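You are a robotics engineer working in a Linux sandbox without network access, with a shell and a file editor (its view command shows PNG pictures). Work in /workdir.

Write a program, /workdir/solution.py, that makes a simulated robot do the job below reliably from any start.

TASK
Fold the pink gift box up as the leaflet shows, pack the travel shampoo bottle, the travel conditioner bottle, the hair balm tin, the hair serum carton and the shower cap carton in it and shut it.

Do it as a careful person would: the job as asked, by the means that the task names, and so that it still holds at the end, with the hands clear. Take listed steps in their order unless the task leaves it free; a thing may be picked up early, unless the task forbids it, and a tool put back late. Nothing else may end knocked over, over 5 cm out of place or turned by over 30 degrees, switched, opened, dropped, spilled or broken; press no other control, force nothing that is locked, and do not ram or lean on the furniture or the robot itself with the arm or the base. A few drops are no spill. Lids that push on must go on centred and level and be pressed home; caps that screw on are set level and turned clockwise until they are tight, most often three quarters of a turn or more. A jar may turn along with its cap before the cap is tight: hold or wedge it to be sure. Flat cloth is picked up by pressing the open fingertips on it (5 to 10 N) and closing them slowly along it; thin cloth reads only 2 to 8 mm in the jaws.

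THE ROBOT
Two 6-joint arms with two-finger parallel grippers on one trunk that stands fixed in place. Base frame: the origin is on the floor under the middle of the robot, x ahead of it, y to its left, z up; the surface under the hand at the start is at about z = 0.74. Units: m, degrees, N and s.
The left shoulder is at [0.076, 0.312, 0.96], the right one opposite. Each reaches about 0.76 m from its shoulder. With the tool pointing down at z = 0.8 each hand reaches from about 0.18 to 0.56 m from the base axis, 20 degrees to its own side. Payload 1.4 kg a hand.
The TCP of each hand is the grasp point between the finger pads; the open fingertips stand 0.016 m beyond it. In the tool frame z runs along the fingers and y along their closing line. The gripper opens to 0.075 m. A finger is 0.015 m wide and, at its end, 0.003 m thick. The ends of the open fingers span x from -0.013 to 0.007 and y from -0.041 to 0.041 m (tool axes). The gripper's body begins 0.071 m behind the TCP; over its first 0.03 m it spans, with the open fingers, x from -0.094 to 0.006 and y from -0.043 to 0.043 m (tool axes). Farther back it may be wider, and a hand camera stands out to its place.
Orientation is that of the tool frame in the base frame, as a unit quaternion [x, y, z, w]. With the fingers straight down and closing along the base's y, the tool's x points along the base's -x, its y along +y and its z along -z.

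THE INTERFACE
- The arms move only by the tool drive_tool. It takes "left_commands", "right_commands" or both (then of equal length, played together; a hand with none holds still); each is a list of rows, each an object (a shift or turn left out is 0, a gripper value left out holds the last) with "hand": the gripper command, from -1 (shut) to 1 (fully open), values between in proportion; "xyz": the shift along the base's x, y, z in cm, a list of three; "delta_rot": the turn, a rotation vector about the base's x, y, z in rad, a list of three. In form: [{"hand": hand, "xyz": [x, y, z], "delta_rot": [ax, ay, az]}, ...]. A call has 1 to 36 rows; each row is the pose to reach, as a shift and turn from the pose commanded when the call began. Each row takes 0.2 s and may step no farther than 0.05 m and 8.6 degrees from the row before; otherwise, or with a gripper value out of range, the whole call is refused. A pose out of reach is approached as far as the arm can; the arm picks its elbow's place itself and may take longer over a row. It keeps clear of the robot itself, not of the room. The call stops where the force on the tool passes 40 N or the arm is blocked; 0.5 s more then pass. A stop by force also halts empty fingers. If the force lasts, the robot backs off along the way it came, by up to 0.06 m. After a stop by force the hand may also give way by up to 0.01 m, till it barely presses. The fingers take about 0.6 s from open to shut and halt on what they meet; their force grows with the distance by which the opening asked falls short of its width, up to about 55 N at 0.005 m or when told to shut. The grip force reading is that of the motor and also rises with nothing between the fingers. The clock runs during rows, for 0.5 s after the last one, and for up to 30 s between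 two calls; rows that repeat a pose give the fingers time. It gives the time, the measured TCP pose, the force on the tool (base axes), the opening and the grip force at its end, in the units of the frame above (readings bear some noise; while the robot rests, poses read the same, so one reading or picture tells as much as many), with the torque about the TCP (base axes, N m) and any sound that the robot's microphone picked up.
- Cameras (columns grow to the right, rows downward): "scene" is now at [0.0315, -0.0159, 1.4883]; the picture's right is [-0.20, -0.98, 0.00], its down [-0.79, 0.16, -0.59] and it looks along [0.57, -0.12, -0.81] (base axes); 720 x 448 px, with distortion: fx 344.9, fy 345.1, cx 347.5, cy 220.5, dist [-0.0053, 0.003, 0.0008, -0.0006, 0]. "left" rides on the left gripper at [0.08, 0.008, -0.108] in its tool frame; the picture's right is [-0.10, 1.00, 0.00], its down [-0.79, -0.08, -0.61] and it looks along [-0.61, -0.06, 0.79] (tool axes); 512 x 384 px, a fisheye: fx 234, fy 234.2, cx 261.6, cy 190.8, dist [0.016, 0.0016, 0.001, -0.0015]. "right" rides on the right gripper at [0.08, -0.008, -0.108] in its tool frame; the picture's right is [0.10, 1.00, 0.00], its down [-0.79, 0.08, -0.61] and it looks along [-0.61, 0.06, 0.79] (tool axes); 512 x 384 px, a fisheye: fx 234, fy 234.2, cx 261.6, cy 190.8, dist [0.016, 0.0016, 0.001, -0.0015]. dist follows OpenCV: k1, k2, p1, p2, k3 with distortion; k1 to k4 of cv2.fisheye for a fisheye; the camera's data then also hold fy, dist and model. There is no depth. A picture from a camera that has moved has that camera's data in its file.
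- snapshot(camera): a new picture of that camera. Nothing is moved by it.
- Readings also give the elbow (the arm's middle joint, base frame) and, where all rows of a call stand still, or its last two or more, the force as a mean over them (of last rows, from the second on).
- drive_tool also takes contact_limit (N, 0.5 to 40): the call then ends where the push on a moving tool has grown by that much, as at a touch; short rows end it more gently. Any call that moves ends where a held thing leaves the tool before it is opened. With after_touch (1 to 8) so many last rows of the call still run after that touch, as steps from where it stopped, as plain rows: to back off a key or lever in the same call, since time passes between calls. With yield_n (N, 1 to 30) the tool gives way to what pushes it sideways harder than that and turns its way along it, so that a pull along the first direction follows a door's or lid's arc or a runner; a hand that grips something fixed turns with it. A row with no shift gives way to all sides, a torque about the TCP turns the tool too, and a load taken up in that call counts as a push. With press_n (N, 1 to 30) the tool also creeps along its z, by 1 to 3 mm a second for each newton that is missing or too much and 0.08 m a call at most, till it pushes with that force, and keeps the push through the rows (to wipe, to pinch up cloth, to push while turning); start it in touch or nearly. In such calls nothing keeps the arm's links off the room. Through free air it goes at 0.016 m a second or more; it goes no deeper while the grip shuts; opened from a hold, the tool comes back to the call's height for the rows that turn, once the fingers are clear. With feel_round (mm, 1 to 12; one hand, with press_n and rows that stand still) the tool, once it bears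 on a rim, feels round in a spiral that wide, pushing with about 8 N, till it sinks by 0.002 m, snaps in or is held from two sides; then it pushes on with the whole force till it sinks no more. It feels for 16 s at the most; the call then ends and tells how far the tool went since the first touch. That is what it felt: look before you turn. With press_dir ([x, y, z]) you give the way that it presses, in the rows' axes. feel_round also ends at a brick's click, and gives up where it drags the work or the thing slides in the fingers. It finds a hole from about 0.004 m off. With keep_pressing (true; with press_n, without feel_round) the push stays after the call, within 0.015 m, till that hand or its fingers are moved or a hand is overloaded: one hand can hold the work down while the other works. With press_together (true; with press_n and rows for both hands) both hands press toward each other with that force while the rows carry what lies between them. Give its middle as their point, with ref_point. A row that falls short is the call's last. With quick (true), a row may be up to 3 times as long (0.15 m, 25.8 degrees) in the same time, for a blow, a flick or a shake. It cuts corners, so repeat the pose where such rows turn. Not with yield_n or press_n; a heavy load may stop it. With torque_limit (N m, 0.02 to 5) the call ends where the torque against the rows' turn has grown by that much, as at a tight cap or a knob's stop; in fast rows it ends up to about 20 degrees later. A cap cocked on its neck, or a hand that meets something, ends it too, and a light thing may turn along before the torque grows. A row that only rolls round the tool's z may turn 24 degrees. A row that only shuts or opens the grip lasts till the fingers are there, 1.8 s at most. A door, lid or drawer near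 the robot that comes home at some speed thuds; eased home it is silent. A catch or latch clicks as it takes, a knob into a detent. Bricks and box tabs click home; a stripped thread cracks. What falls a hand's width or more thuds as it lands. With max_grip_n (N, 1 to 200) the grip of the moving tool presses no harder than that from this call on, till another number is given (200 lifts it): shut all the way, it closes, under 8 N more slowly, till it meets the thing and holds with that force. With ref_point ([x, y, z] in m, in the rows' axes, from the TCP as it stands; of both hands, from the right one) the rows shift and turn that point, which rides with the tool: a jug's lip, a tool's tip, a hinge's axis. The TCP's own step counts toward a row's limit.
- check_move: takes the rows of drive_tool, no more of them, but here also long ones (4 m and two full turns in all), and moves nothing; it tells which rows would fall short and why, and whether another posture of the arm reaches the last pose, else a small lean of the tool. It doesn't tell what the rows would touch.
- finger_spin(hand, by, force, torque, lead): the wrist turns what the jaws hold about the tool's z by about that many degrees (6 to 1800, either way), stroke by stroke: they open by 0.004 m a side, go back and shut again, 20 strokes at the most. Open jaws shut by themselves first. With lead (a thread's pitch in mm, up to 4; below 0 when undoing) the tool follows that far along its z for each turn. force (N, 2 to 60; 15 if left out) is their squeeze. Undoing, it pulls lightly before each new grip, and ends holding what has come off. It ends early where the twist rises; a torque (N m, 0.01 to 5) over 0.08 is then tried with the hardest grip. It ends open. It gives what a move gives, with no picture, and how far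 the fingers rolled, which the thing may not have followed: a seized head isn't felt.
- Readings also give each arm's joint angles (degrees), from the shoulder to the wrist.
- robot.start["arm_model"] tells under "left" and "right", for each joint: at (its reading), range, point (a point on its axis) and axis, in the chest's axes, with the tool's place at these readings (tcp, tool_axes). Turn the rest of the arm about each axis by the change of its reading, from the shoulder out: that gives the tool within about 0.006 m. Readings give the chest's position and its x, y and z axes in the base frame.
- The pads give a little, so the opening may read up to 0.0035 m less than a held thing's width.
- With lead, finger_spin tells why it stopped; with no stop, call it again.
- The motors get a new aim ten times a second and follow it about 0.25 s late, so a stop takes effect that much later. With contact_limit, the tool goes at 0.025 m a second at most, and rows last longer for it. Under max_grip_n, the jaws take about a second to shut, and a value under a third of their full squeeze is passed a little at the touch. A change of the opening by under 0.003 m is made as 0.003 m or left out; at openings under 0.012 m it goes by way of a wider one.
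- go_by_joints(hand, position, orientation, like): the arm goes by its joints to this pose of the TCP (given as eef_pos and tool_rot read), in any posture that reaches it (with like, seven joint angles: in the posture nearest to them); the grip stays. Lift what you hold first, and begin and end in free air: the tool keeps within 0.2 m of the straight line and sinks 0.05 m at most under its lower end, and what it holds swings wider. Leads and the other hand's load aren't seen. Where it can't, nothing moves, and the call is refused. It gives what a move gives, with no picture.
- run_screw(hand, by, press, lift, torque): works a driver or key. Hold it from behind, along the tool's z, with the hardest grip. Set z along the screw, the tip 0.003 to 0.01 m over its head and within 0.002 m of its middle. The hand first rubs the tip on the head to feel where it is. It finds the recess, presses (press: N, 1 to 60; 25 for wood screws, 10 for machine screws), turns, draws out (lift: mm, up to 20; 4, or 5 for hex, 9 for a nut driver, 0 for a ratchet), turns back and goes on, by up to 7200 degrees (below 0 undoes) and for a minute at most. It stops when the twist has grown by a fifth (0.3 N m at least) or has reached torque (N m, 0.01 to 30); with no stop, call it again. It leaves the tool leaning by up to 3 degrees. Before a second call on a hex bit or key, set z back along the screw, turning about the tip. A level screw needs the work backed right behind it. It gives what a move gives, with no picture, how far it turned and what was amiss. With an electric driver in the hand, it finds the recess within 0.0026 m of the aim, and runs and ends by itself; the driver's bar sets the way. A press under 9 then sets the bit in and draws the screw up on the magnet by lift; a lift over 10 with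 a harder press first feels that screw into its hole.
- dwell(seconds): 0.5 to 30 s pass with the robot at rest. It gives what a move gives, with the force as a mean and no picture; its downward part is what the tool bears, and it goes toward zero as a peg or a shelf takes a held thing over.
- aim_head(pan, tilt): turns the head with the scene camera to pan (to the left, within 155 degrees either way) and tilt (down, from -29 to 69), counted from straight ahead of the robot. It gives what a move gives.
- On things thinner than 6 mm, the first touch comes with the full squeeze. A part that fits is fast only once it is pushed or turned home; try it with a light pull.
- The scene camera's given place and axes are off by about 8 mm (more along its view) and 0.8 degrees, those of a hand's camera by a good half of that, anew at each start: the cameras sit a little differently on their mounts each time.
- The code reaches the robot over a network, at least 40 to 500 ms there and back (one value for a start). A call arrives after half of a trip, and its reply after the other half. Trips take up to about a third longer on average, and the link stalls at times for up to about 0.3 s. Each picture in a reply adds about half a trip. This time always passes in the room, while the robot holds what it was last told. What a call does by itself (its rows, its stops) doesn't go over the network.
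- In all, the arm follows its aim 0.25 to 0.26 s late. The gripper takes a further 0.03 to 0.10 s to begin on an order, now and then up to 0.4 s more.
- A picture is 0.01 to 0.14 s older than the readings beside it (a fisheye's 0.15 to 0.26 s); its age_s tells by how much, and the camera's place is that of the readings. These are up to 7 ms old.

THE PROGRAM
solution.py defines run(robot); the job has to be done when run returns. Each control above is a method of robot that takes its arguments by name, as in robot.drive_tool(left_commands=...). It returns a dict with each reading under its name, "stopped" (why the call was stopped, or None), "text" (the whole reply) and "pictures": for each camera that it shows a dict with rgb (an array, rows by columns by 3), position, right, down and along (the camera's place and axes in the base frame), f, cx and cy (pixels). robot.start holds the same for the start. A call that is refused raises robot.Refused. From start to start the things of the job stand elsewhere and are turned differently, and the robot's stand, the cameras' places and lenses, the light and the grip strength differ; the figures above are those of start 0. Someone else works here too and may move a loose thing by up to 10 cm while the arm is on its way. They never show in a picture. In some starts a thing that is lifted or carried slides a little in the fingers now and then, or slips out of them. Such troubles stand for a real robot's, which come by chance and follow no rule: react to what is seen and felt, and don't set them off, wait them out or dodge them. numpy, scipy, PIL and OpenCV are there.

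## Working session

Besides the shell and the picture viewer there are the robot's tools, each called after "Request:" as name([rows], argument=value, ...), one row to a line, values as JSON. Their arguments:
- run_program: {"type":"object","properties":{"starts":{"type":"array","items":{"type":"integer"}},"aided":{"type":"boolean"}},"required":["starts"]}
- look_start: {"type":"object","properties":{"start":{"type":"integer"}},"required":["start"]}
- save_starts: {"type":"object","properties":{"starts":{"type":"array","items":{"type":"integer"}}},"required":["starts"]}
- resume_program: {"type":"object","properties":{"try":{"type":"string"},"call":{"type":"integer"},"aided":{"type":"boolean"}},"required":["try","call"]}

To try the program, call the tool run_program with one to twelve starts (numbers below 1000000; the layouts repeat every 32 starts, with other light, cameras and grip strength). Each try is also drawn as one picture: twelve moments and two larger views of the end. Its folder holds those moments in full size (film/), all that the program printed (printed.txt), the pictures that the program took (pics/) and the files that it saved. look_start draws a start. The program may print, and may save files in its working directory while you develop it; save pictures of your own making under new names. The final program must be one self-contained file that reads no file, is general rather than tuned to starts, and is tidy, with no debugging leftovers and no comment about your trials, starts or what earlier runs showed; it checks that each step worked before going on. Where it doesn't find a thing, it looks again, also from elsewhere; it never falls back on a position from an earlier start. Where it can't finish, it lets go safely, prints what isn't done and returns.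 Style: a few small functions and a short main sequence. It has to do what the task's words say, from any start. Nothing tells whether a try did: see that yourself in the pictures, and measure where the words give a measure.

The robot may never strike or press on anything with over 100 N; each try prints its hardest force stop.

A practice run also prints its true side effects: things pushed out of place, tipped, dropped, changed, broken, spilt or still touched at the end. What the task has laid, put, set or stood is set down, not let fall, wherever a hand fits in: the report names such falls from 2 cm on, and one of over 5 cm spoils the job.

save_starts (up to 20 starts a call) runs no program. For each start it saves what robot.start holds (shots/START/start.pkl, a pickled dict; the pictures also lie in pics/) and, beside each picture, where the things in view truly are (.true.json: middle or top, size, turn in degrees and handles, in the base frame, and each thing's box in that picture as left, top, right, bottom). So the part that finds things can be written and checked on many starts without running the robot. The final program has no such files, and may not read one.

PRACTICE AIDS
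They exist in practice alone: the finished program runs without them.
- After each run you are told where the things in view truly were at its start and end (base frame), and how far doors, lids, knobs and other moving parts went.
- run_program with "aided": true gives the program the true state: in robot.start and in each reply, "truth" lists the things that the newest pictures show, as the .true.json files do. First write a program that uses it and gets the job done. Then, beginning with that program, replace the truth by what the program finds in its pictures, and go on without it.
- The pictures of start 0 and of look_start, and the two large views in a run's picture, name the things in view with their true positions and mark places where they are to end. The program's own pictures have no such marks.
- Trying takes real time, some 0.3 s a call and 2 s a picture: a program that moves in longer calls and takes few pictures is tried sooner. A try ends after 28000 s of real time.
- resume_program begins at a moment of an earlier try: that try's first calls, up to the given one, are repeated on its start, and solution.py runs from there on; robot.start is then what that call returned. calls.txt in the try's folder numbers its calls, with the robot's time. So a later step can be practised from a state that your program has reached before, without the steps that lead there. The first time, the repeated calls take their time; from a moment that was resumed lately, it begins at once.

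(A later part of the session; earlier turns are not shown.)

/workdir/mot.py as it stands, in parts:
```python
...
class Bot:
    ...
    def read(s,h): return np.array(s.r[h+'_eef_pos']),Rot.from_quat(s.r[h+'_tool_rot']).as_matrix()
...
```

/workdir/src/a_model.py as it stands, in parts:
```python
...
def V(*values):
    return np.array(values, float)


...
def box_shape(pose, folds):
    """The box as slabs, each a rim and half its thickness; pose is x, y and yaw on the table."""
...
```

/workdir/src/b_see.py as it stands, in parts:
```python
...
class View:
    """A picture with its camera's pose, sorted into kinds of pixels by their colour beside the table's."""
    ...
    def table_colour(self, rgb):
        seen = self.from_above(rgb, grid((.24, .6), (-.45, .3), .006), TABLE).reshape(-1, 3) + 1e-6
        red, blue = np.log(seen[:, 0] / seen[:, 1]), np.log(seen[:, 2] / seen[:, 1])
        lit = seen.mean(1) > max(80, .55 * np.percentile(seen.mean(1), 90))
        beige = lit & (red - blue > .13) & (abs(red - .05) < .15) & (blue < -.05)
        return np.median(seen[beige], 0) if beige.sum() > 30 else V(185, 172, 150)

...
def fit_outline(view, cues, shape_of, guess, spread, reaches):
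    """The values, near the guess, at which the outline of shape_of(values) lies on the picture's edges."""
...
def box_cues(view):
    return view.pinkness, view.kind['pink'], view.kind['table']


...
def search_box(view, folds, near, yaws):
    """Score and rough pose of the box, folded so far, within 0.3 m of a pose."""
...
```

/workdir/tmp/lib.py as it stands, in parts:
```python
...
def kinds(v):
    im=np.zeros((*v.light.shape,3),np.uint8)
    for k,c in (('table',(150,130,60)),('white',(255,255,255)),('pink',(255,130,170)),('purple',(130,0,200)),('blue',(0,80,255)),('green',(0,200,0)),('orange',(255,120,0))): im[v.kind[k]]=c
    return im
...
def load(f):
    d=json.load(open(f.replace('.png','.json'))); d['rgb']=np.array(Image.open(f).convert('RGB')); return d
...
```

```bash
cd /workdir && cat src/g_shut.py src/h_main.py; cat mk; cat lg; cat tmp/lib.py
```

```text
# ---------------------------------------------------------------- shutting

def straddle(back, lid, lean, grip, force=(0, 0), down_by=.022):
    """The right hand's rear finger behind the lid's end and its front finger over the flap."""
    corner, _, ahead = on_lid(back, lid, LID + HALF)
    axes = down(180, -110 * max(corner[2] - .03, 0) - 8 * (back + lid > 100), lean)
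    tip = corner + down_by * (-ahead if back + lid > 90 + lean else axes[:, 2])
    return touching(tip + .06 * X, -jaw(axes, Y) * grip / 2, axes, grip, V(0, *force))


def vee(lid, flap, push=0, press=0, up=0, radius=.026, wider=0):
    """The left hand's upper fingertip on the lid and its lower one on the flap."""
    corner, inward, ahead = on_lid(90, lid, LID)
    angle = 90 + lid + flap
    into = V(0, sin(angle), cos(angle))
    upper, lower = corner - .05 * ahead, corner + HALF * (inward - into) + radius * V(0, -cos(angle), sin(angle))
    across = (lower - upper) * (1 + wider / norm(lower - upper))
    axes = down(180, 0, heading((across[1], -across[2]))) @ Ry(-20)
    return at(upper + across / 2 + (-.05, 0, up), axes, norm(across), push * into - press * Z,
              np.cross(across / 2, push * into + press * Z))


def backstop(push=0, gap=0, up=0):
    """The right hand's shut fingers behind the back wall."""
    return at(V(-.05, BACK_Y - .005 - gap, .036 + up), down(180, 0, -22), 0, push * Y)


def lift_lid(rig):
    """Tip the box to get a finger under the lid that lies flat, and raise it."""
    first = straddle(8, 4, -42, OPEN)
    rig.travel('right', shifted(first, V(0, -.045, .08)))
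    rig.move(left=[holding(rig), holding(rig, pitch=-8, up=.002)],
             right=[shifted(first, V(0, -.045, 0)), shifted(first, V(0, -.02, -.005))])
    rig.move(step=.012, right=[straddle(8, 4, -42, OPEN, (1, 0))])
    rig.move(left=[holding(rig), holding(rig, (0, -1, -12))], right=[straddle(8, 4, -42, OPEN, (1.5, .5))])
    rig.move(step=.025, right=[straddle(30, 10, -42, OPEN, (1.5, .5)), straddle(55, 16, -45, OPEN, (1.2, .3))])


def swing_lid_over(rig):
    """Bring the lid over till the flap hangs just over the front wall. False if it is held up on the way."""
    take(rig, 'front', PACKING_PLACE)
    if rig.folds['back'] + rig.folds['lid'] < 20:
        lift_lid(rig)
    else:
        locate(rig, 'back', 'lid')
        behind = straddle(rig.folds['back'] - 5, rig.folds['lid'], -45, OPEN)
        rig.travel('right', shifted(behind, -.05 * behind.axes[:, 2]), clear=.2)
        rig.move(step=.02, right=[behind])
    rig.move(step=.025, right=[straddle(72, 20, -52, OPEN, (1, 0)), straddle(84, 20, -55, OPEN, (1.2, 0))])
    rig.move(step=.015, right=[straddle(84, 20, -55, grip, (1.2, 0)) for grip in (.065, .055, .045, .036)]
             + [straddle(87, 21, -30, .036, (1, -3.5))])
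    release(rig)
    rig.move(left=[at(V(-.04, .19, .13), down(180, -15, 20), OPEN)])
    for stage in ((32, -24, .036, (.7, -2.5)), (45, -22, .04, (.5, -2)), (58, -25, .04, (0, -2)),
                  (68, -52, .03, (0, -1.5), .03)):
        rig.move(step=.012, right=[straddle(90, *stage)])
        if strayed(rig, 'right', .03):
            rig.move(step=.015, right=[straddle(88, 24, -30, .04, (.5, -2)), straddle(80, 20, -52, OPEN),
                                       straddle(48, 16, -45, OPEN), straddle(48, 16, -45, OPEN, down_by=-.03)])
            return False
    rig.folds.update(back=90, lid=68)
    return locate(rig)


def lead_flap_in(rig, first):
    """Push the flap in with the lid at the first angle, then lower the lid. False if the flap catches on the wall."""
    more = 0
    for lid, flap, push in ((first, 80, 2), (first, 95, 3.3), (first + 1, 106, 4.2),
                            (71, 106, 4.2), (74, 106, 4.2), (77, 106, 4.2), (80, 104, 4)):
        waypoint = vee(lid, flap, push + more, 2 * (flap > 90))
        rig.move(step=.008, left=[waypoint], right=[backstop(-waypoint.force[1])])
        beyond = rig.lag('right')[1] - rig.lag('left')[1]
        if lid > 70 and (beyond < .002 or rig.lag('left')[2] > .01):
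            rig.move(step=.01, left=[vee(lid - 3, 85, 1), vee(first - 3, 66)], right=[backstop(1)])
            return False
        more = np.clip(more - 120 * (beyond - .006), -2, 2.5)
    return True


def tuck_flap(rig):
    """Hold the flap in while the lid goes down, and press the lid home. False if it would not go home."""
    def on_top(lid, press):
        axes = down(180, -13, -10)
        return touching(on_lid(90, lid, LID - .05)[0] - .05 * X, -.03 * jaw(axes, Y), axes, .06, -press * Z)

    rig.move(step=.02, left=[vee(66, 65, up=.04), vee(66, 65, up=.008), vee(68, 66, 1, 1)])
    rig.move(step=.03, right=[at(rig.pose('right')[0] + (0, -.02, .025)), backstop(0, .03, .07), backstop(0, .015),
                              backstop(1)])
    if not any(lead_flap_in(rig, lid) for lid in (67, 64, 61)):
        return False
    rig.move(step=.008, left=[vee(80, 98, 2, 3), vee(80, 94, 0, 3, radius=.02, wider=.008)],
             right=[backstop(2), backstop(1)])
    rig.move(step=.008, left=[on_top(81, 4), on_top(85, 6), on_top(90, 8)])
    rig.move(hold=5, left=[on_top(90, 11)], right=[backstop(3)])
    home = rig.lag('left')[2] < .004
    rig.move(step=.008, left=[on_top(90, 0), on_top(80, 0), on_top(68, 0)], right=[backstop(), backstop(0, .02)])
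    return home


def shut(rig):
    """Shut the box. True if, with the hands away, it has the shut box's outline and no item shows."""
    tucked = swing_lid_over(rig) and tuck_flap(rig)
    stand_back(rig)
    ajar = [dict(back=back, lid=lid, flap=65)
            for back, lid in ((4, 4), (20, 15), (15, 35), (35, 20), (55, 20), (55, 35), (55, 50), (55, 65))]
    if tucked and not find_items(rig.view(), rig.box[:2], .1):
        return recognise(rig, dict(back=90, lid=90, flap=90), *ajar) == 0
    recognise(rig, *ajar)
    return False


# ---------------------------------------------------------------- the job

def get_ready(rig):
    rig.call('aim_head', pan=0, tilt=58)
    survey(rig)
    for hand in SIDE:
        calibrate(rig, hand, round_about, (.002, .4))
    recentre(rig)
    return True


def fine_tune(rig):
    survey(rig)
    for hand in SIDE:
        calibrate(rig, hand, as_at_work, (.0008, .25))
    return True


def set_down(rig):
    rig.move(right=[at(V(0, -.25, .12), down(220, 0, -20))])
    take(rig, 'front', PACKING_PLACE)
    release(rig)
    rig.park('right')
    return True


STEPS = [('find the box', get_ready),
         ('make room', make_room),
         ('lay the box out', lay_out),
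         ('calibrate the arms', fine_tune),
         ('fold the far side', fold_far_side),
         ('fold the near side', fold_near_side),
         ('fold the far front ear', fold_far_front_ear),
         ('fold the near front ear', fold_near_front_ear),
         ('fold the front wall', fold_front_wall),
         ('fold the near back ear', partial(fold_back_ear, s=-1)),
         ('fold the far back ear', partial(fold_back_ear, s=1)),
         ('raise the back wall', raise_back_wall),
         ('fold the far wing', partial(roll_wing, s=1)),
         ('fold the near wing', partial(roll_wing, s=-1)),
         ('fold the flap', fold_flap),
         ('crease the far wing', partial(crease_wing, s=1)),
         ('crease the near wing', partial(crease_wing, s=-1)),
         ('set the box down', set_down),
         ('pack the items', pack),
         ('shut the lid', shut)]


def attempt(rig, name, step):
    for _ in range(5):
        if step(rig):
            return
        stand_back(rig)
        locate(rig)
    raise Stuck(f'five tries to {name} failed')


def run(robot):
    rig = Rig(robot)
    for i, (name, step) in enumerate(STEPS):
        try:
            attempt(rig, name, step)
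        except (Stuck, robot.Refused) as trouble:
            print(f'Stopped: {trouble}. Not done:', ', '.join(name for name, _ in STEPS[i:]))
            stand_back(rig)
            break
#!/usr/bin/env python3
"""./mk [-f] [-r 'RUN:START:STEP[.TRY][:LAST] ...'] [-l LAST]: build solution.py from src/ (-f: final, without logging); with -r it begins at that step"""
import argparse,glob,pickle,py_compile,base64
p=argparse.ArgumentParser(); p.add_argument('-f',action='store_true'); p.add_argument('-r'); p.add_argument('-l',type=int); p.add_argument('-x'); a=p.parse_args()
src=''.join(open(f).read() for f in sorted(glob.glob('src/[a-z]_*.py'))); st={}
for spec in (a.r or '').split():
    r,s,step,*last=spec.split(':'); run=glob.glob(f'runs/{r}*_start{s}')[0]; step,_,k=step.partition('.'); found=[]
    with open(run+'/data.pkl','rb') as f:
        try:
            while 1:
                x=pickle.load(f)
                if x[0]=='state' and x[1]==int(step): found.append(x)
        except EOFError: pass
    x=found[int(k or 0)]; t=[l for l in open(run+'/log.txt') if l.startswith(f'== {step} ') and f'call {x[2]} ' in l][0].split('robot ')[1].split('s')[0]
    st[float(t)]=(base64.b64encode(x[3]),int(step),int(last[0]) if last else a.l); print(run,'call',x[2],'time',t)
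if a.x: src+=open(a.x).read()
if not a.f: src+=f'STATES={st!r}; LAST={a.l}\n'+open('dev.py').read()
open('solution.py','w').write(src); py_compile.compile('solution.py',doraise=True)
#!/bin/bash
# ./lg RUN START FROM [TO]: the log of steps FROM..TO-1, tersely
t=${4:-$(($3+1))}
awk -v a="$3" -v b="$t" '/^== [0-9]+ /{on=($2>=a && $2<b)} on' runs/$1*_start$2/log.txt | sed -E 's/([a-z_]+|<[a-z]*>)>//; s/ +/ /g; s/ real [0-9]+s//; s/^([0-9]+) [0-9]+s /\1 /; s/(left|right) hand out of reach, approached as far as the arm can: row [0-9]+ \(row [0-9]+: (the arm would )?(.{14}).{0,25}/\1:\3 /g; s/^([0-9]+) ([a-z_]{6})[a-z_]*:/\1 \2/; s/a[0-3]F/F/g; s/ \| ?$//' | grep -vE '^[0-9]+ [a-z_:0-9]+ (scene|left|right)$|^[0-9]+ (travel|withdr)[0-9]+ [lr]\[-?[0-4] -?[0-4] -?[0-4]\]F[^|]*$'
import sys,time,json,pickle,glob,os; sys.path.insert(0,'/workdir')
exec(''.join(open(f).read() for f in sorted(glob.glob('/workdir/src/[a-f]_*.py'))))
from PIL import Image
np.set_printoptions(precision=1,suppress=True,linewidth=200)
def shot(s):
    d=pickle.load(open(f'shots/{s}/start.pkl','rb')); T={}
    for c in ['scene','right','left']:
        for t in json.load(open(f'shots/{s}/pics/000_{c}.true.json'))['things']: T[t['name']]=t
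    return d,T
def kinds(v):
    im=np.zeros((*v.light.shape,3),np.uint8)
    for k,c in (('table',(150,130,60)),('white',(255,255,255)),('pink',(255,130,170)),('purple',(130,0,200)),('blue',(0,80,255)),('green',(0,200,0)),('orange',(255,120,0))): im[v.kind[k]]=c
    return im
def crop(v,shape,size=240,im=None,pad=8,dots=True,label=''):
    f,u,o,e=outline(v,shape); c=(u.min(0)+u.max(0))/2; r=np.ptp(u,axis=0).max()/2+pad; k=size/2/r
    A=V((k,0,size/2-k*c[0]),(0,k,size/2-k*c[1])); out=cv2.warpAffine(v.lens['rgb'] if im is None else im,A,(size,size),flags=cv2.INTER_CUBIC if im is None else cv2.INTER_NEAREST)
    if dots:
        for p in (u[e]-c)*k+size/2: cv2.circle(out,tuple(int(x) for x in p),1,(0,255,255),-1)
    if label: cv2.putText(out,label,(3,12),0,.4,(255,255,0))
    return out
def tile(ims,n):
    ims=ims+[ims[0]*0]*(-len(ims)%n); Image.fromarray(np.vstack([np.hstack(ims[i:i+n]) for i in range(0,len(ims),n)])).save('tmp/a.png')
def item_shape(item, pose, floor=TABLE):
    return [(rim([(x, y, .01) for x, y in corners], .004) @ Rz(pose[2]).T + V(*pose[:2], floor), .01 * Z) for corners in [item.body]]
def load(f):
    d=json.load(open(f.replace('.png','.json'))); d['rgb']=np.array(Image.open(f).convert('RGB')); return d
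def recs(run):
    with open(run+'/data.pkl','rb') as f:
        try:
            while 1: yield pickle.load(f)
        except EOFError: pass
def state(run,step,k=0): return pickle.loads([r for r in recs(run) if r[0]=='state' and r[1]==step][k][3])
```

```bash
cd /workdir && ./lg 077 39 11 14 | cut -c1-220 | head -70; cat dev.py | head -80
```

```text
== 11 raise the back wall call 252 robot 508s
253 raise_1433 l[-3 4 -6]F[0 1 1]o9 r[0 -3 3]F[-1 0 0]o0 | box[-6 6 29 0 16]
254 raise_1436 r[-4 5 0]F[0 1 0]o0 | bw8
255 raise_1437 l[-2 1 -7]F[-1 -1 -9]o9 r[-4 6 -1]F[-1 0 1]o0 | box[-4 -3 3 0 1] LID11 bw13
256 raise_1438 r[-2 0 -1]F[0 1 0]o0 | bw88
257 raise_1440 r[-1 1 4]F[0 1 0]o0 | BW62 LID2 bw62
258 raise_1442 r[-1 2 8]F[-1 6 -6]o0 | box[-4 -3 1 0 0] BW91 LB94 bw90
259 raise_1443 r[-1 3 0]F[2 -2 1]o0
 = locate err[8 0 0] BW37/91 LID-2/1
== -> True RS90 LS89 RF90 LF90 RB95 LB94 FW90 WT82 IW99 BW91
== 12 fold the far wing call 260 robot 531s
261 carry:1114 l[-3 3 -6]F[-2 2 2]o9 | box[-10 3 4 0 1]
262 carry:1116 l[-4 2 -7]F[-1 1 -11]o9 | box[-9 -4 2 0 0]
 = locate err[7 2 0] 
264 roll_w1460 r[-2 1 1]F[2 1 0]o75 | box[-7 -2 1 0 0]
 = locate err[7 3 0] BW36/91 LID-2/1
266 roll_w1463 r[-1 1 0]F[0 0 0]o75 | LID-1 bw36
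267 roll_w1464 r[-2 5 1]F[0 0 1]o2 | box[-7 -4 2 -1 0] LID6 bw55
268 roll_w1466 r[2 6 1]F[-1 0 0]o2 | LW126
269 roll_w1467 r[-1 5 3]F[-1 -1 0]o2 | LW68
270 set_gr642 r[1 3 2]F[0 -1 -2]o40 | LW65 LID-0 bw36
271 roll_w1469 r[2 1 -4]F[-3 -1 -1]o40
== -> True RS90 LS89 RF90 LF90 RB95 LB94 FW90 WT82 IW99 BW91 LW65
== 13 fold the near wing call 271 robot 554s
272 roll_w1460 r[-1 2 2]F[-1 0 0]o75
 = locate err[7 3 1] BW37/91 LID-3/-0
274 roll_w1463 r[4 -64 45]a21F[-2 0 0]o75 | right:meet the robot 
275 settle649 r[0 0 1]F[0 0 0]o75
276 roll_w1464 r[-3 -4 -1]F[0 0 0]o0
277 roll_w1466 r[-2 0 -1]F[-1 -2 -1]o0
278 roll_w1467 r[-1 -1 -1]F[1 0 0]o0
279 set_gr642 r[0 -1 -1]F[-1 0 0]o40
280 roll_w1469 r[-2 -2 -2]F[1 0 1]o40
== -> False RS90 LS89 RF90 LF90 RB95 LB94 FW90 WT82 IW99 BW91 LW65
281 releas1081 l[-4 0 -6]F[1 -1 0]o9
282 set_gr642 l[-3 0 -5]F[-1 -1 0]o35
283 releas1083 l[-2 0 -1]F[0 0 0]o35
284 stand_1141 l[-1 0 0]F[1 0 0]o35
285 stand_1141 l[-1 -1 -5]F[3 1 0]o35
286 stand_1141 l[0 0 -4]F[-1 1 0]o35
287 travel669 l[2 -2 1]F[0 3 2]o75 | BW36 LB90
 = locate err[7 4 1] 
== 13 fold the near wing call 289 robot 587s
 = locate err[7 4 1] 
292 take:1103 l[-5 1 -8]F[0 0 0]o38
293 set_gr642 l[-6 1 -9]F[0 0 -2]o9
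294 take:1105 l[-7 0 -9]F[-3 -1 -11]o9
 = locate err[7 3 0] 
296 roll_w1460 r[1 1 2]F[-1 0 1]o75
 = locate err[7 2 0] BW36/36 LID-3/-1
298 roll_w1463 r[6 -65 45]a22F[0 -1 0]o75 | right:meet the robot 
299 settle649 r[0 1 0]F[-1 0 0]o75
300 roll_w1464 r[0 -4 -1]F[0 1 0]o0
301 roll_w1466 r[-2 -2 0]F[0 0 1]o0
302 roll_w1467 r[0 0 -1]F[-1 0 0]o0
303 set_gr642 r[0 0 -2]F[0 -1 1]o40
304 roll_w1469 r[-1 -1 -3]F[1 0 1]o40
== -> False RS90 LS89 RF90 LF90 RB95 LB89 FW90 WT82 IW99 BW36 LW65
305 releas1081 l[-6 1 -8]F[2 0 1]o9
306 set_gr642 l[-5 1 -5]F[0 -1 0]o35
307 releas1083 l[-2 -1 -3]F[1 1 1]o35
308 stand_1141 l[0 -1 -1]F[0 0 0]o35
309 stand_1141 l[-1 -2 -3]F[-2 0 0]o35
310 stand_1141 l[0 -3 -2]F[2 1 0]o35
 = locate err[7 3 0] 
== 13 fold the near wing call 313 robot 632s
 = locate err[7 3 0] 
316 take:1103 l[-5 0 -7]F[-1 0 0]o37
317 set_gr642 l[-7 0 -8]F[1 0 0]o9 | box[-7 -2 1 0 0]
318 take:1105 l[-8 1 -8]F[-2 1 -10]o9


# ================================================================ practice logging
import pickle, sys, time as _time, traceback, base64
LOG=open('log.txt','w')
def log(*a): print(*a,file=LOG,flush=True)
np.set_printoptions(precision=1,suppress=True,linewidth=220)
SHORT={'right side':'RS','left side':'LS','right front ear':'RF','left front ear':'LF','right back ear':'RB','left back ear':'LB','front wall':'FW','wall top':'WT','inner wall':'IW','back wall':'BW','lid':'LID','right lid wing':'RW','left lid wing':'LW','lid flap':'FL'}
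MINE={'near side':'RS','far side':'LS','near front ear':'RF','far front ear':'LF','near back ear':'RB','far back ear':'LB','front':'FW','top':'WT','inner':'IW','back':'BW','lid':'LID','near wing':'RW','far wing':'LW','flap':'FL'}
D=dict(n=0,T={},shown={},t0=_time.time(),frames={})
def ints(v): return '['+' '.join(str(int(round(x))) for x in v)+']'
def dump(*x):
    with open('data.pkl','ab') as f: pickle.dump(x,f)
def _where():
    f=[x for x in traceback.extract_stack() if x.filename==_where.__code__.co_filename and not x.name.startswith('_') and x.name not in('run','call','play','move','<module>','<lambda>','<listcomp>')]
    return '>'.join(x.name for x in f[-2:])+f':{f[-1].lineno}' if f else ''
def _truth(rig,reply):
    out=[]; S=D['shown']
    for t in reply.get('truth',[]):
        k=t['name'].replace('pink gift box','box').replace('box ',''); D['T'][k]=t
        if k=='box':
            v=V(*(V(*t['centre'])-placed(rig.box)[0])@placed(rig.box)[1]*1000,wrap(t['yaw']-180-rig.box[2]),t['tilt'])
            if abs(v-S.get(k,99)).max()>1.4: S[k]=v; out.append('box'+ints(v))
        elif k in SHORT and 'now' in t:
            if abs(t['now']-S.get(k,0))>1.9: S[k]=t['now']; out.append(f"{SHORT[k]}{t['now']:.0f}")
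        elif k in ITEMS:
            v=V(*(V(*t['centre'])-(0,0,.75))*1000,t['yaw'],t['tilt'])
            if abs(v-S.get(k,999)).max()>2.5: S[k]=v; out.append(ITEMS[k].colour+ints(v))
    t,b=D['T'].get('lid'),D['T'].get('box')
    if t and b and t in reply.get('truth',[]):
        p=Rz(b['yaw']-180).T@(V(*t['centre'])-b['centre']); a=np.arange(-20,110,.5)
        v=a[np.hypot(BACK_Y-WALL*cos(a)-.0815*cos(a+t['now'])-p[1],WALL*sin(a)+.0815*sin(a+t['now'])-p[2]).argmin()]-b['tilt']
        if abs(v-S.get('bw',0))>1.9: S['bw']=v; out.append(f'bw{v:.0f}')
    return ' '.join(out)
_call=Rig.call
def _logged(rig,control,**a):
    D['n']+=1
    try: reply=_call(rig,control,**a)
    except rig.robot.Refused as e: log(D['n'],_where(),'REFUSED',str(e)[:150]); D['n']-=1; raise
    hands=[h for h in SIDE if h+'_commands' in a or a.get('hand')==h]; Q=placed(rig.box)[1]
    s=' '.join(f"{h[0]}{ints(rig.lag(h)*1000)}a{norm(rotvec(rig.pose(h,WORLD)[1]@rig.arms[h].aim[1].T)):.0f}F{ints(-Q.T@rig.reply[h+'_contact_force'])}o{rig.opening(h)*1000:.0f}" for h in hands)
    notes=[l[:110] for l in reply['text'].split('\n') if re.search('heard|short',l)]+(['STOP '+reply['stopped'][:80]] if reply.get('stopped') else [])
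    log(D['n'],f"{rig.reply['time']:.0f}s",_where(),a.get('camera',''),s,'|',_truth(rig,reply),*notes)
    return reply
Rig.call=_logged
def _spy(name,show):
    f=globals()[name]
    def _g(*a,**k):
        r=f(*a,**k); m=show(r,*a,**k)
        if m: log('  =',name,m)
        return r
    globals()[name]=_g
def _items(r,view,*a,**k):
    return ' '.join(ITEMS[n].colour+(ints([*(p[:2]-D['T'][n]['centre'][:2])*1000,wrap(p[2]-D['T'][n]['yaw'],180)*(ITEMS[n].colour!='white')]) if n in D['T'] else ints(p*(1000,1000,1))) for n,p in r.items()) or 'none'
_spy('find_items',_items)
def _cal(r,rig,hand,*a):
    arm=rig.arms[hand]; dump('cal',hand,arm.errors,arm.sightings); res=[]
    for q,place,axes,W in arm.sightings:
        p,R=arm.camera(q); res.append(f"{'f' if q is None else ''}{norm(p-place)*1000:.0f}/{norm(rotvec(R@axes.T)):.1f}")
    return f"{hand} {arm.errors} "+' '.join(res)
_spy('calibrate',_cal)
_spy('refit_camera',lambda r,*a:f"{ints(r.values[:3]*1000)} {r.values[3:]} n{r.count}")
if 'locate' in globals():
    def _loc(r,rig,*names,**k):
        t=D['T'].get('box')
        if not t: return f"{rig.box*(1000,1000,1)} "+' '.join(f"{MINE[n]}{rig.folds[n]:.0f}" for n in names)
        inv={v:k for k,v in SHORT.items()}; dump('loc',D['n'],rig.box,dict(rig.folds),names,D['T'],rig.scene)
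        return 'err'+ints([*(rig.box[:2]-t['centre'][:2])@Rz(rig.box[2])[:2,:2]*1000,wrap(rig.box[2]+180-t['yaw'])])+' '+' '.join(f"{MINE[n]}{rig.folds[n]:.0f}/{D['T'].get(inv[MINE[n]],{}).get('now',-99):.0f}" for n in names)
    _spy('locate',_loc)
_spy('recognise',lambda r,rig,*a:f'{r} {a[r]}')
_init=Rig.__init__
def _start(rig,robot):
    _init(rig,robot); D['rig']=rig
    STEPS[:]=STEPS[:LAST]
    if robot.start['time']>1:
        STATE,first,last=STATES[min(STATES,key=lambda t:abs(t-robot.start['time']))]; STEPS[:]=_ALL[first:last]
        s=pickle.loads(base64.b64decode(STATE)); D['n']=s.pop('n')
        for h,a in s.pop('arms').items(): rig.arms[h].__dict__.update(a)
        rig.__dict__.update(s)
    log(_truth(rig,robot.start))
```

```bash
cd /workdir && ls runs/077_start40 runs/077_start40/pics; cat runs/077_start40/printed.txt | head -20
```

```text
runs/077_start40:
calls.txt
data.pkl
film
film.png
log.txt
pics
printed.txt
solution.py

runs/077_start40/pics:
000_left.json
000_left.png
000_right.json
000_right.png
000_scene.json
000_scene.png
007_scene.json
007_scene.png
008_scene.json
008_scene.png
009_scene.json
009_scene.png
Stopped: the flat box is not in view. Not done: find the box, make room, lay the box out, calibrate the arms, fold the far side, fold the near side, fold the far front ear, fold the near front ear, fold the front wall, fold the near back ear, fold the far back ear, raise the back wall, fold the far wing, fold the near wing, fold the flap, crease the far wing, crease the near wing, set the box down, pack the items, shut the lid
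```

View /workdir/runs/077_start40/pics/007_scene.png

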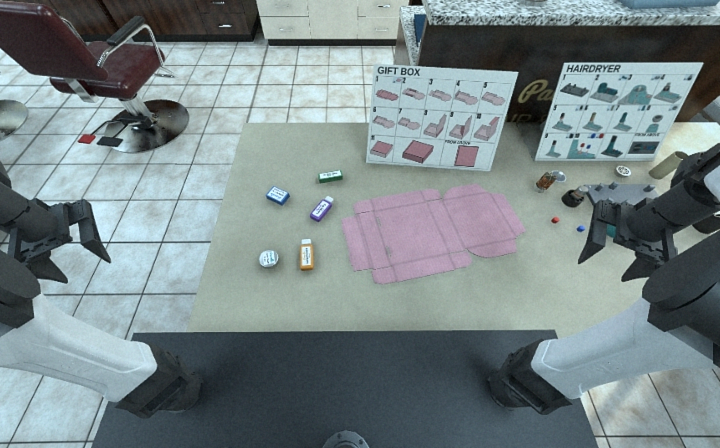

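```bash
cd /workdir && cat > tmp/v1.py <<'E'
exec(open('tmp/lib.py').read())
v=View(load('runs/077_start40/pics/007_scene.png'))
rgb=cv2.GaussianBlur(v.lens['rgb'].astype(np.float32),(0,0),.6)+4
print(v.table_colour(rgb))
score,pose=search_box(v,{},V(.45,-.15,0),np.arange(-180,180,4)); print(score,pose*(1000,1000,1))
fit = fit_outline(v, box_cues(v), lambda v: box_shape(v, {}), pose, (.02, .02, 5), (10, 5, 3, 3)); print(fit.count)
Image.fromarray(kinds(v)).save('tmp/a.png')
E
python3 tmp/v1.py
```

```text
[170.4 160.8 123.8]
15.152345 [ 558.4 -378.1   -4. ]
0
```

```bash
cd /workdir && ls shots | sort -n | tr '\n' ' '; echo; ls runs | sed 's/.*_start//' | sort -n | uniq | tr '\n' ' '; df -h /workdir | tail -1; ls shots/1/pics; python3 -c "
import json;d=json.load(open('shots/1/pics/000_scene.true.json'));print(d.keys());print([ (t['name']) for t in d['things']]);print(d['things'][0])"
```

```text
0 1 2 3 4 5 6 7 8 9 10 11 12 13 14 15 16 17 18 19 20 21 22 23 24 25 26 27 28 29 30 31 
0 1 2 3 4 5 6 7 8 9 10 11 12 13 14 15 16 17 18 19 20 21 22 23 24 25 26 27 28 29 30 31 32 33 34 35 36 37 38 39 40 41 42 43 44 45 46 47 48 49 50 52 /dev/vda        252G  4.9G   77G   6% /
000_left.json
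000_left.png
000_left.true.json
000_right.json
000_right.png
000_right.true.json
000_scene.json
000_scene.png
000_scene.true.json
dict_keys(['time_s', 'things'])
['pink gift box', 'travel shampoo bottle', 'pink gift box inside', 'travel conditioner bottle', 'hair balm tin', 'hair serum carton', 'shower cap carton', 'pink gift box right front ear', 'pink gift box right side', 'pink gift box front wall', 'pink gift box wall top', 'pink gift box right back ear', 'pink gift box inner wall', 'pink gift box back wall', 'pink gift box left front ear', 'pink gift box right lid wing']
{'name': 'pink gift box', 'centre': [0.458, -0.279, 0.741], 'size': [0.183, 0.173, 0.003], 'yaw': 165.0, 'tilt': 0, 'foot_top_z': [0.74, 0.743], 'box': [353, 156, 416, 211]}
```

Request:
save_starts(starts=[40,48,1001,1002,1003,1004,1005,1006,1007,1008,1009,1010,1011,1012,1013,1014,1015,1016,1017,1018])

```text
shots/40: start.pkl, pics/000_scene.true.json, pics/000_right.true.json, pics/000_left.true.json
shots/48: start.pkl, pics/000_scene.true.json, pics/000_right.true.json, pics/000_left.true.json
shots/1001: start.pkl, pics/000_scene.true.json, pics/000_right.true.json, pics/000_left.true.json
shots/1002: start.pkl, pics/000_scene.true.json, pics/000_right.true.json, pics/000_left.true.json
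shots/1003: start.pkl, pics/000_scene.true.json, pics/000_right.true.json, pics/000_left.true.json
shots/1004: start.pkl, pics/000_scene.true.json, pics/000_right.true.json, pics/000_left.true.json
shots/1005: start.pkl, pics/000_scene.true.json, pics/000_right.true.json, pics/000_left.true.json
shots/1006: start.pkl, pics/000_scene.true.json, pics/000_right.true.json, pics/000_left.true.json
shots/1007: start.pkl, pics/000_scene.true.json, pics/000_right.true.json, pics/000_left.true.json
shots/1008: start.pkl, pics/000_scene.true.json, pics/000_right.true.json, pics/000_left.true.json
shots/1009: start.pkl, pics/000_scene.true.json, pics/000_right.true.json, pics/000_left.true.json
shots/1010: start.pkl, pics/000_scene.true.json, pics/000_right.true.json, pics/000_left.true.json
shots/1011: start.pkl, pics/000_scene.true.json, pics/000_right.true.json, pics/000_left.true.json
shots/1012: start.pkl, pics/000_scene.true.json, pics/000_right.true.json, pics/000_left.true.json
shots/1013: start.pkl, pics/000_scene.true.json, pics/000_right.true.json, pics/000_left.true.json
shots/1014: start.pkl, pics/000_scene.true.json, pics/000_right.true.json, pics/000_left.true.json
shots/1015: start.pkl, pics/000_scene.true.json, pics/000_right.true.json, pics/000_left.true.json
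shots/1016: start.pkl, pics/000_scene.true.json, pics/000_right.true.json, pics/000_left.true.json
shots/1017: start.pkl, pics/000_scene.true.json, pics/000_right.true.json, pics/000_left.true.json
shots/1018: start.pkl, pics/000_scene.true.json, pics/000_right.true.json, pics/000_left.true.json
```

Request:
save_starts(starts=[1019,1020,1021,1022,1023,1024,1025,1026,1027,1028,1029,1030,1031,1032,1033,1034,1035,1036,1037,1038])

```text
shots/1019: start.pkl, pics/000_scene.true.json, pics/000_right.true.json, pics/000_left.true.json
shots/1020: start.pkl, pics/000_scene.true.json, pics/000_right.true.json, pics/000_left.true.json
shots/1021: start.pkl, pics/000_scene.true.json, pics/000_right.true.json, pics/000_left.true.json
shots/1022: start.pkl, pics/000_scene.true.json, pics/000_right.true.json, pics/000_left.true.json
shots/1023: start.pkl, pics/000_scene.true.json, pics/000_right.true.json, pics/000_left.true.json
shots/1024: start.pkl, pics/000_scene.true.json, pics/000_right.true.json, pics/000_left.true.json
shots/1025: start.pkl, pics/000_scene.true.json, pics/000_right.true.json, pics/000_left.true.json
shots/1026: start.pkl, pics/000_scene.true.json, pics/000_right.true.json, pics/000_left.true.json
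shots/1027: start.pkl, pics/000_scene.true.json, pics/000_right.true.json, pics/000_left.true.json
shots/1028: start.pkl, pics/000_scene.true.json, pics/000_right.true.json, pics/000_left.true.json
shots/1029: start.pkl, pics/000_scene.true.json, pics/000_right.true.json, pics/000_left.true.json
shots/1030: start.pkl, pics/000_scene.true.json, pics/000_right.true.json, pics/000_left.true.json
shots/1031: start.pkl, pics/000_scene.true.json, pics/000_right.true.json, pics/000_left.true.json
shots/1032: start.pkl, pics/000_scene.true.json, pics/000_right.true.json, pics/000_left.true.json
shots/1033: start.pkl, pics/000_scene.true.json, pics/000_right.true.json, pics/000_left.true.json
shots/1034: start.pkl, pics/000_scene.true.json, pics/000_right.true.json, pics/000_left.true.json
shots/1035: start.pkl, pics/000_scene.true.json, pics/000_right.true.json, pics/000_left.true.json
shots/1036: start.pkl, pics/000_scene.true.json, pics/000_right.true.json, pics/000_left.true.json
shots/1037: start.pkl, pics/000_scene.true.json, pics/000_right.true.json, pics/000_left.true.json
shots/1038: start.pkl, pics/000_scene.true.json, pics/000_right.true.json, pics/000_left.true.json
```

```bash
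cd /workdir && ./lg 077 48 1 | cut -c1-200 | head -30; ls runs/077_start48/pics | head -60 | tr '\n' ' '; ./lg 077 42 18 | cut -c1-200 | tail -40
```

```text
== 1 make room call 28 robot 53s
29 view:689 scene | box[-1 2 1 0 0]
 = find_items green[-4 -3 0] white[-3 -4 0] blue[-6 -6 -1] orange[-3 -2 -1] purple[-5 -6 0]
 = find_items none
 = find_items green[-2 -3 0] white[-2 -4 0] blue[-6 -6 -1] orange[-3 -2 -1] purple[-5 -6 0]
 = find_items none
 = find_items green[-4 -3 0] white[-2 -4 0] blue[-6 -6 -1] orange[-3 -2 -1] purple[-5 -6 0]
 = find_items none
 = find_items green[-2 -3 0] white[-3 -4 0] blue[-6 -6 -1] orange[-3 -2 -1] purple[-5 -6 0]
 = find_items none
 = find_items green[-2 -3 2] white[-3 -4 0] blue[-6 -6 -1] orange[-3 -2 -1] purple[-5 -6 0]
 = find_items none
 = find_items green[-4 -3 0] white[-2 -4 0] blue[-6 -6 -1] orange[-3 -2 -1] purple[-5 -6 0]
 = find_items none
 = find_items green[-4 -3 0] white[-3 -4 0] blue[-6 -6 -1] orange[-3 -2 -1] purple[-5 -6 0]
 = find_items none
 = find_items green[-3 -2 0] white[-2 -4 0] blue[-6 -6 -1] orange[-3 -2 -1] purple[-5 -6 0]
 = find_items none
 = find_items green[-2 -3 0] white[-2 -4 0] blue[-6 -6 -1] orange[-3 -2 -1] purple[-5 -6 0]
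 = find_items none
 = find_items green[-4 -3 0] white[-2 -4 0] blue[-6 -6 -1] orange[-3 -2 -1] purple[-5 -6 0]
 = find_items none
== -> False 
68 stand_1141 l[0 0 0]F[0 -1 0]o75
69 stand_1141 l[-1 0 -2]F[0 -1 0]o75
70 stand_1141 l[-1 -1 -1]F[-2 0 0]o75
 = locate err[1 -2 0] 
== 1 make room call 72 robot 185s
 = find_items green[-2 -3 2] white[-3 -4 0] blue[-6 -6 -1] orange[-3 -2 -1] purple[-5 -6 0]
 = find_items none
000_left.json 000_left.png 000_right.json 000_right.png 000_scene.json 000_scene.png 007_scene.json 007_scene.png 009_left.json 009_left.png 012_left.json 012_left.png 014_left.json 014_left.png 017_left.json 017_left.png 019_left.json 019_left.png 022_scene.json 022_scene.png 024_right.json 024_right.png 027_right.json 027_right.png 029_right.json 029_right.png 032_right.json 032_right.png 034_scene.json 034_scene.png 035_scene.json 035_scene.png 038_left.json 038_left.png 041_scene.json 041_scene.png 044_left.json 044_left.png 047_scene.json 047_scene.png 050_left.json 050_left.png 053_scene.json 053_scene.png 056_left.json 056_left.png 059_scene.json 059_scene.png 062_left.json 062_left.png 064_scene.json 064_scene.png 067_left.json 067_left.png 069_scene.json 069_scene.png 072_left.json 072_left.png 074_scene.json 074_scene.png == -> False RS90 LS89 RF90 LF90 RB92 LB89 FW90 WT79 IW100 BW2 LID3 RW98 LW98 FL65
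 = locate err[5 -1 1] 
== 18 pack the items call 457 robot 907s
 = find_items white[4 -1 0] orange[4 -1 0] blue[5 -2 2] purple[6 -1 0]
 = find_items orange[4 0 0] purple[5 0 0]
 = find_items orange[3 -1 0] purple[4 0 2]
 = find_items orange[4 -1 0] purple[5 0 2]
 = find_items blue[4 -1 2] orange[4 -1 0] purple[5 0 2]
 = locate err[5 -1 1] 
== -> False RS90 LS89 RF90 LF90 RB92 LB89 FW90 WT79 IW100 BW2 LID3 RW98 LW98 FL65
 = locate err[5 -1 1] 
== 18 pack the items call 469 robot 934s
 = find_items white[4 -1 0] orange[4 -1 0] blue[5 -2 2] purple[6 -1 0]
 = find_items orange[4 0 0] purple[5 0 0]
 = find_items orange[3 -1 0] purple[4 0 2]
 = find_items orange[4 -1 0] purple[5 0 0]
 = find_items blue[3 -1 2] white[3 0 0] orange[4 -1 0] purple[5 0 2]
 = locate err[5 -1 1] 
== -> False RS90 LS89 RF90 LF90 RB92 LB89 FW90 WT79 IW100 BW2 LID3 RW98 LW98 FL65
 = locate err[5 -1 1] 
== 18 pack the items call 481 robot 961s
 = find_items white[4 -3 0] orange[4 -1 0] blue[5 -2 2] purple[6 -1 0]
 = find_items orange[4 0 0] purple[6 -1 0]
 = find_items orange[4 -1 0] purple[4 0 2]
 = find_items orange[4 -1 0] purple[5 0 2]
 = find_items blue[3 -1 2] orange[4 -1 0] purple[5 0 2]
 = locate err[5 -1 1] 
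== -> False RS90 LS89 RF90 LF90 RB92 LB89 FW90 WT79 IW100 BW2 LID3 RW98 LW98 FL65
 = locate err[4 -1 1] 
== 18 pack the items call 493 robot 988s
 = find_items white[4 -1 0] orange[4 -1 0] blue[5 -2 2] purple[6 -1 0]
 = find_items orange[4 0 0] purple[5 0 0]
497 travel669 l[0 3 5]F[0 0 0]o75
 = find_items orange[3 -1 2] purple[4 0 2]
 = find_items orange[4 -1 0] purple[5 0 0]
 = find_items blue[3 -1 0] orange[4 -1 0] purple[5 0 2]
 = locate err[5 -1 1] 
== -> False RS90 LS89 RF90 LF90 RB92 LB89 FW90 WT79 IW100 BW2 LID3 RW98 LW98 FL65
 = locate err[5 -1 1] 
== end robot 1015s from 22:00:44
```

```bash
cd /workdir && ./lg 077 42 18 | cut -c1-200 | head -50; ls runs/077_start42/pics | tail -12 | tr '\n' ' '; cat > tmp/v1.py <<'E'
exec(open('tmp/lib.py').read())
a=load('runs/077_start48/pics/038_left.png'); v=View(a)
print(v.table_colour(cv2.GaussianBlur(v.lens['rgb'].astype(np.float32),(0,0),.6)+4))
f=sorted(glob.glob('runs/077_start42/pics/*scene.png'))[-1]; b=load(f)['rgb']
b=cv2.resize(b[130:322,220:476],None,fx=4,fy=4,interpolation=cv2.INTER_CUBIC)
Image.fromarray(np.vstack([np.hstack([a['rgb'],kinds(v)]),b[:600]])).save('tmp/a.png')
E
python3 tmp/v1.py
```

```text
== 18 pack the items call 347 robot 690s
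 = find_items white[3 -3 0] green[8 2 1] orange[2 -3 0] blue[2 -1 0] purple[2 -3 0]
 = locate err[5 -1 1] 
351 travel669 l[0 0 -1]F[0 1 0]o74 | box[-5 1 1 -1 0]
 = find_items white[4 2 0] blue[2 5 0] orange[3 2 0]
353 grasp:923 l[1 -1 1]F[0 0 1]o60
354 set_gr642 l[0 0 0]F[-1 0 0]o35
355 grasp:925 l[-1 1 -2]F[0 0 2]o35 | orange[295 258 66 -90 1]
 = locate err[5 -1 1] 
357 moved:942 l[3 0 3]F[0 0 0]o35 | orange[427 -18 69 -4 1]
358 moved:942 l[1 1 3]F[1 -1 -2]o35 | orange[425 -18 3 -4 0] BW2
359 set_gr642 l[1 1 1]F[1 0 0]o41
360 let_go935 l[0 2 -5]F[3 -2 0]o41
 = find_items white[3 -3 0] green[8 2 1] blue[2 -1 0] purple[2 -3 0] orange[4 0 0]
 = locate err[4 -1 1] 
 = find_items blue[2 1 0] white[3 -3 0] purple[2 1 4]
366 grasp:923 l[0 -1 2]F[0 0 0]o75
367 set_gr642 l[-1 0 1]F[0 -1 0]o50
368 grasp:925 l[-1 1 -3]F[1 0 1]o50 | white[294 175 65 -99 0]
 = locate err[4 -1 1] 
370 moved:942 l[3 0 1]F[0 0 -1]o50 | white[344 -38 67 -30 1]
371 moved:942 l[3 0 3]F[1 -1 0]o50 | white[344 -38 3 -30 0]
372 set_gr642 l[2 0 1]F[0 -1 -1]o55
373 let_go935 l[-2 1 -3]F[2 -3 0]o55
 = find_items green[8 2 1] blue[2 -1 0] purple[2 -3 0] orange[4 0 0]
 = locate err[5 -1 1] 
 = find_items blue[2 1 4] purple[3 1 0]
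379 grasp:923 l[0 -1 2]F[0 0 -1]o60
380 set_gr642 l[0 -1 1]F[-1 -1 -1]o35
381 grasp:925 l[-2 -2 -3]F[1 1 0]o35 | purple[369 190 64 -91 1]
 = locate err[4 -1 1] 
383 moved:942 l[-1 1 -1]F[0 0 1]o35 | purple[417 -64 65 -4 1]
384 moved:942 l[-1 1 3]F[0 0 -2]o35 | purple[417 -64 3 -4 0]
385 set_gr642 l[-1 1 3]F[0 0 0]o41
386 let_go935 l[-1 3 -4]F[0 1 1]o41
 = find_items green[8 2 1] blue[2 -1 0] orange[4 0 0] white[4 -3 0] purple[5 -1 0]
 = locate err[4 -1 1] 
 = find_items blue[3 1 0]
392 grasp:923 l[1 -1 3]F[0 0 0]o66
393 set_gr642 l[1 -1 1]F[-1 0 0]o41
394 grasp:925 l[-1 -1 -3]F[-1 0 0]o41 | blue[445 171 64 -90 1]
 = locate err[4 -1 1] 
396 moved:942 l[1 1 -3]F[-1 1 0]o41 | blue[351 34 65 -4 1]
397 moved:942 l[2 0 3]F[0 0 0]o41 | blue[351 33 5 -4 0]
398 set_gr642 l[1 0 1]F[0 0 0]o46 | blue[351 34 2 -4 0]
399 let_go935 l[0 1 -4]F[-3 2 -1]o46
 = find_items green[8 2 1] white[4 -1 0] orange[4 -1 0] blue[5 -2 0] purple[6 -1 0]
 = locate err[4 -1 1] 
 = find_items green[7 -3 1]
405 slide_888 l[1 3 2]F[5 -2 -6]o0
529_left.json 529_left.png 531_left.json 531_left.png 533_left.json 533_left.png 535_left.json 535_left.png 536_scene.json 536_scene.png 538_scene.json 538_scene.png [222.4 208.2 184.7]
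```

View /workdir/tmp/a.png

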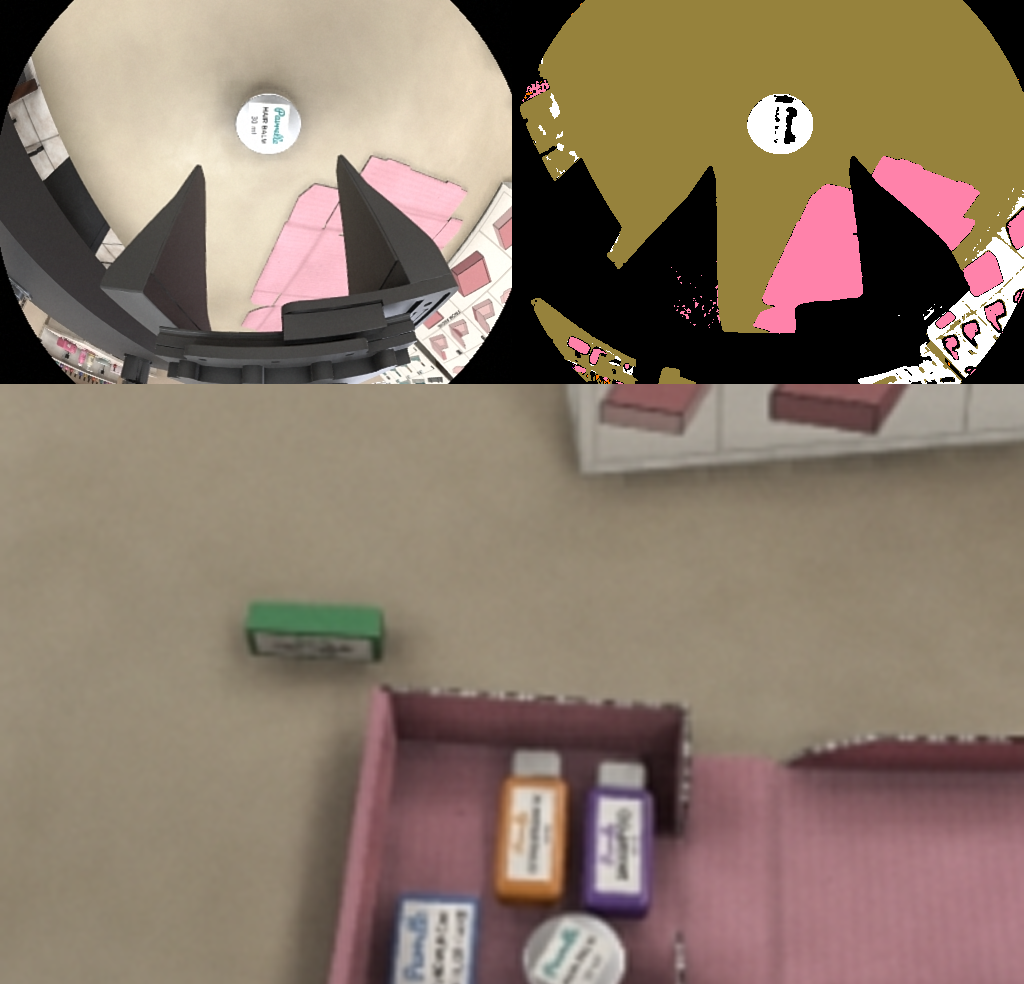

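```bash
cd /workdir && ./lg 077 42 18 | cut -c1-200 | sed -n 49,80p; for r in runs/07[0-7]_start*; do n=$(grep -c 'slide_item' $r/log.txt); [ $n -gt 0 ] && echo -n "$(basename $r):$n "; done
```

```text
 = find_items green[7 -3 1]
405 slide_888 l[1 3 2]F[5 -2 -6]o0
406 slide_893 l[3 0 2]F[-3 1 -4]o0 | green[693 44 0 -93 0]
407 withdr674 l[1 1 -5]F[-5 2 1]o0
 = find_items green[8 1 1]
410 slide_888 l[-1 -2 3]F[1 0 -4]o0
411 slide_893 l[4 -2 2]F[-2 0 -4]o0 | green[674 53 0 -93 0]
 = find_items green[6 2 1]
415 slide_888 l[-2 0 2]F[4 -2 -5]o0
416 slide_893 l[4 -3 3]F[-5 2 -4]o0 | green[656 64 0 -93 0]
417 withdr674 l[-1 -1 -5]F[1 0 1]o0
 = find_items green[6 2 1]
420 slide_888 l[-4 -1 2]F[5 -1 -5]o0
421 slide_893 l[2 -2 3]F[-2 2 -4]o0 | green[638 75 0 -93 0]
 = find_items green[7 1 1]
425 slide_888 l[-3 0 2]F[0 1 -6]o0
426 slide_893 l[2 -2 2]F[-3 2 -4]o0 | green[618 88 0 -93 0]
427 withdr674 l[-1 -1 -7]F[1 -1 0]o0
 = find_items green[7 2 1]
430 slide_888 l[-4 1 2]F[4 -1 -5]o0
431 slide_893 l[5 -3 3]F[-4 2 -3]o0 | green[600 97 0 -93 0]
432 withdr674 l[-1 0 -6]F[0 -1 0]o0
 = find_items green[6 1 1]
435 slide_888 l[-3 0 2]F[4 -1 -5]o0
436 slide_893 l[1 -1 2]F[-2 0 -4]o0 | green[578 107 0 -93 0]
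 = find_items green[6 1 1]
440 slide_888 l[-11 4 2]F[6 -2 -6]o0 | green[583 106 0 -93 0]
441 slide_893 l[-17 2 -18]a4F[-4 2 0]o0 | green[559 108 3 -94 90]
 = find_items none
 = find_items white[4 -1 0] orange[4 -1 0] blue[5 -2 2] purple[6 -1 0]
 = find_items orange[4 0 0] purple[5 0 0]
 = find_items orange[3 -1 2] purple[3 -2 2]
070_start12:3 070_start17:3 070_start18:3 070_start19:8 071_start20:3 071_start21:3 071_start22:21 071_start23:6 071_start25:12 071_start26:6 071_start27:3 072_start28:6 072_start29:18 072_start30:24 072_start31:9 072_start32:6 072_start33:9 072_start34:3 072_start35:3 072_start36:15 072_start37:12 072_start52:7 077_start39:3 077_start41:3 077_start42:30 077_start43:12 077_start44:3 077_start45:9 077_start46:6 077_start47:6 077_start49:1568 077_start50:6 
```

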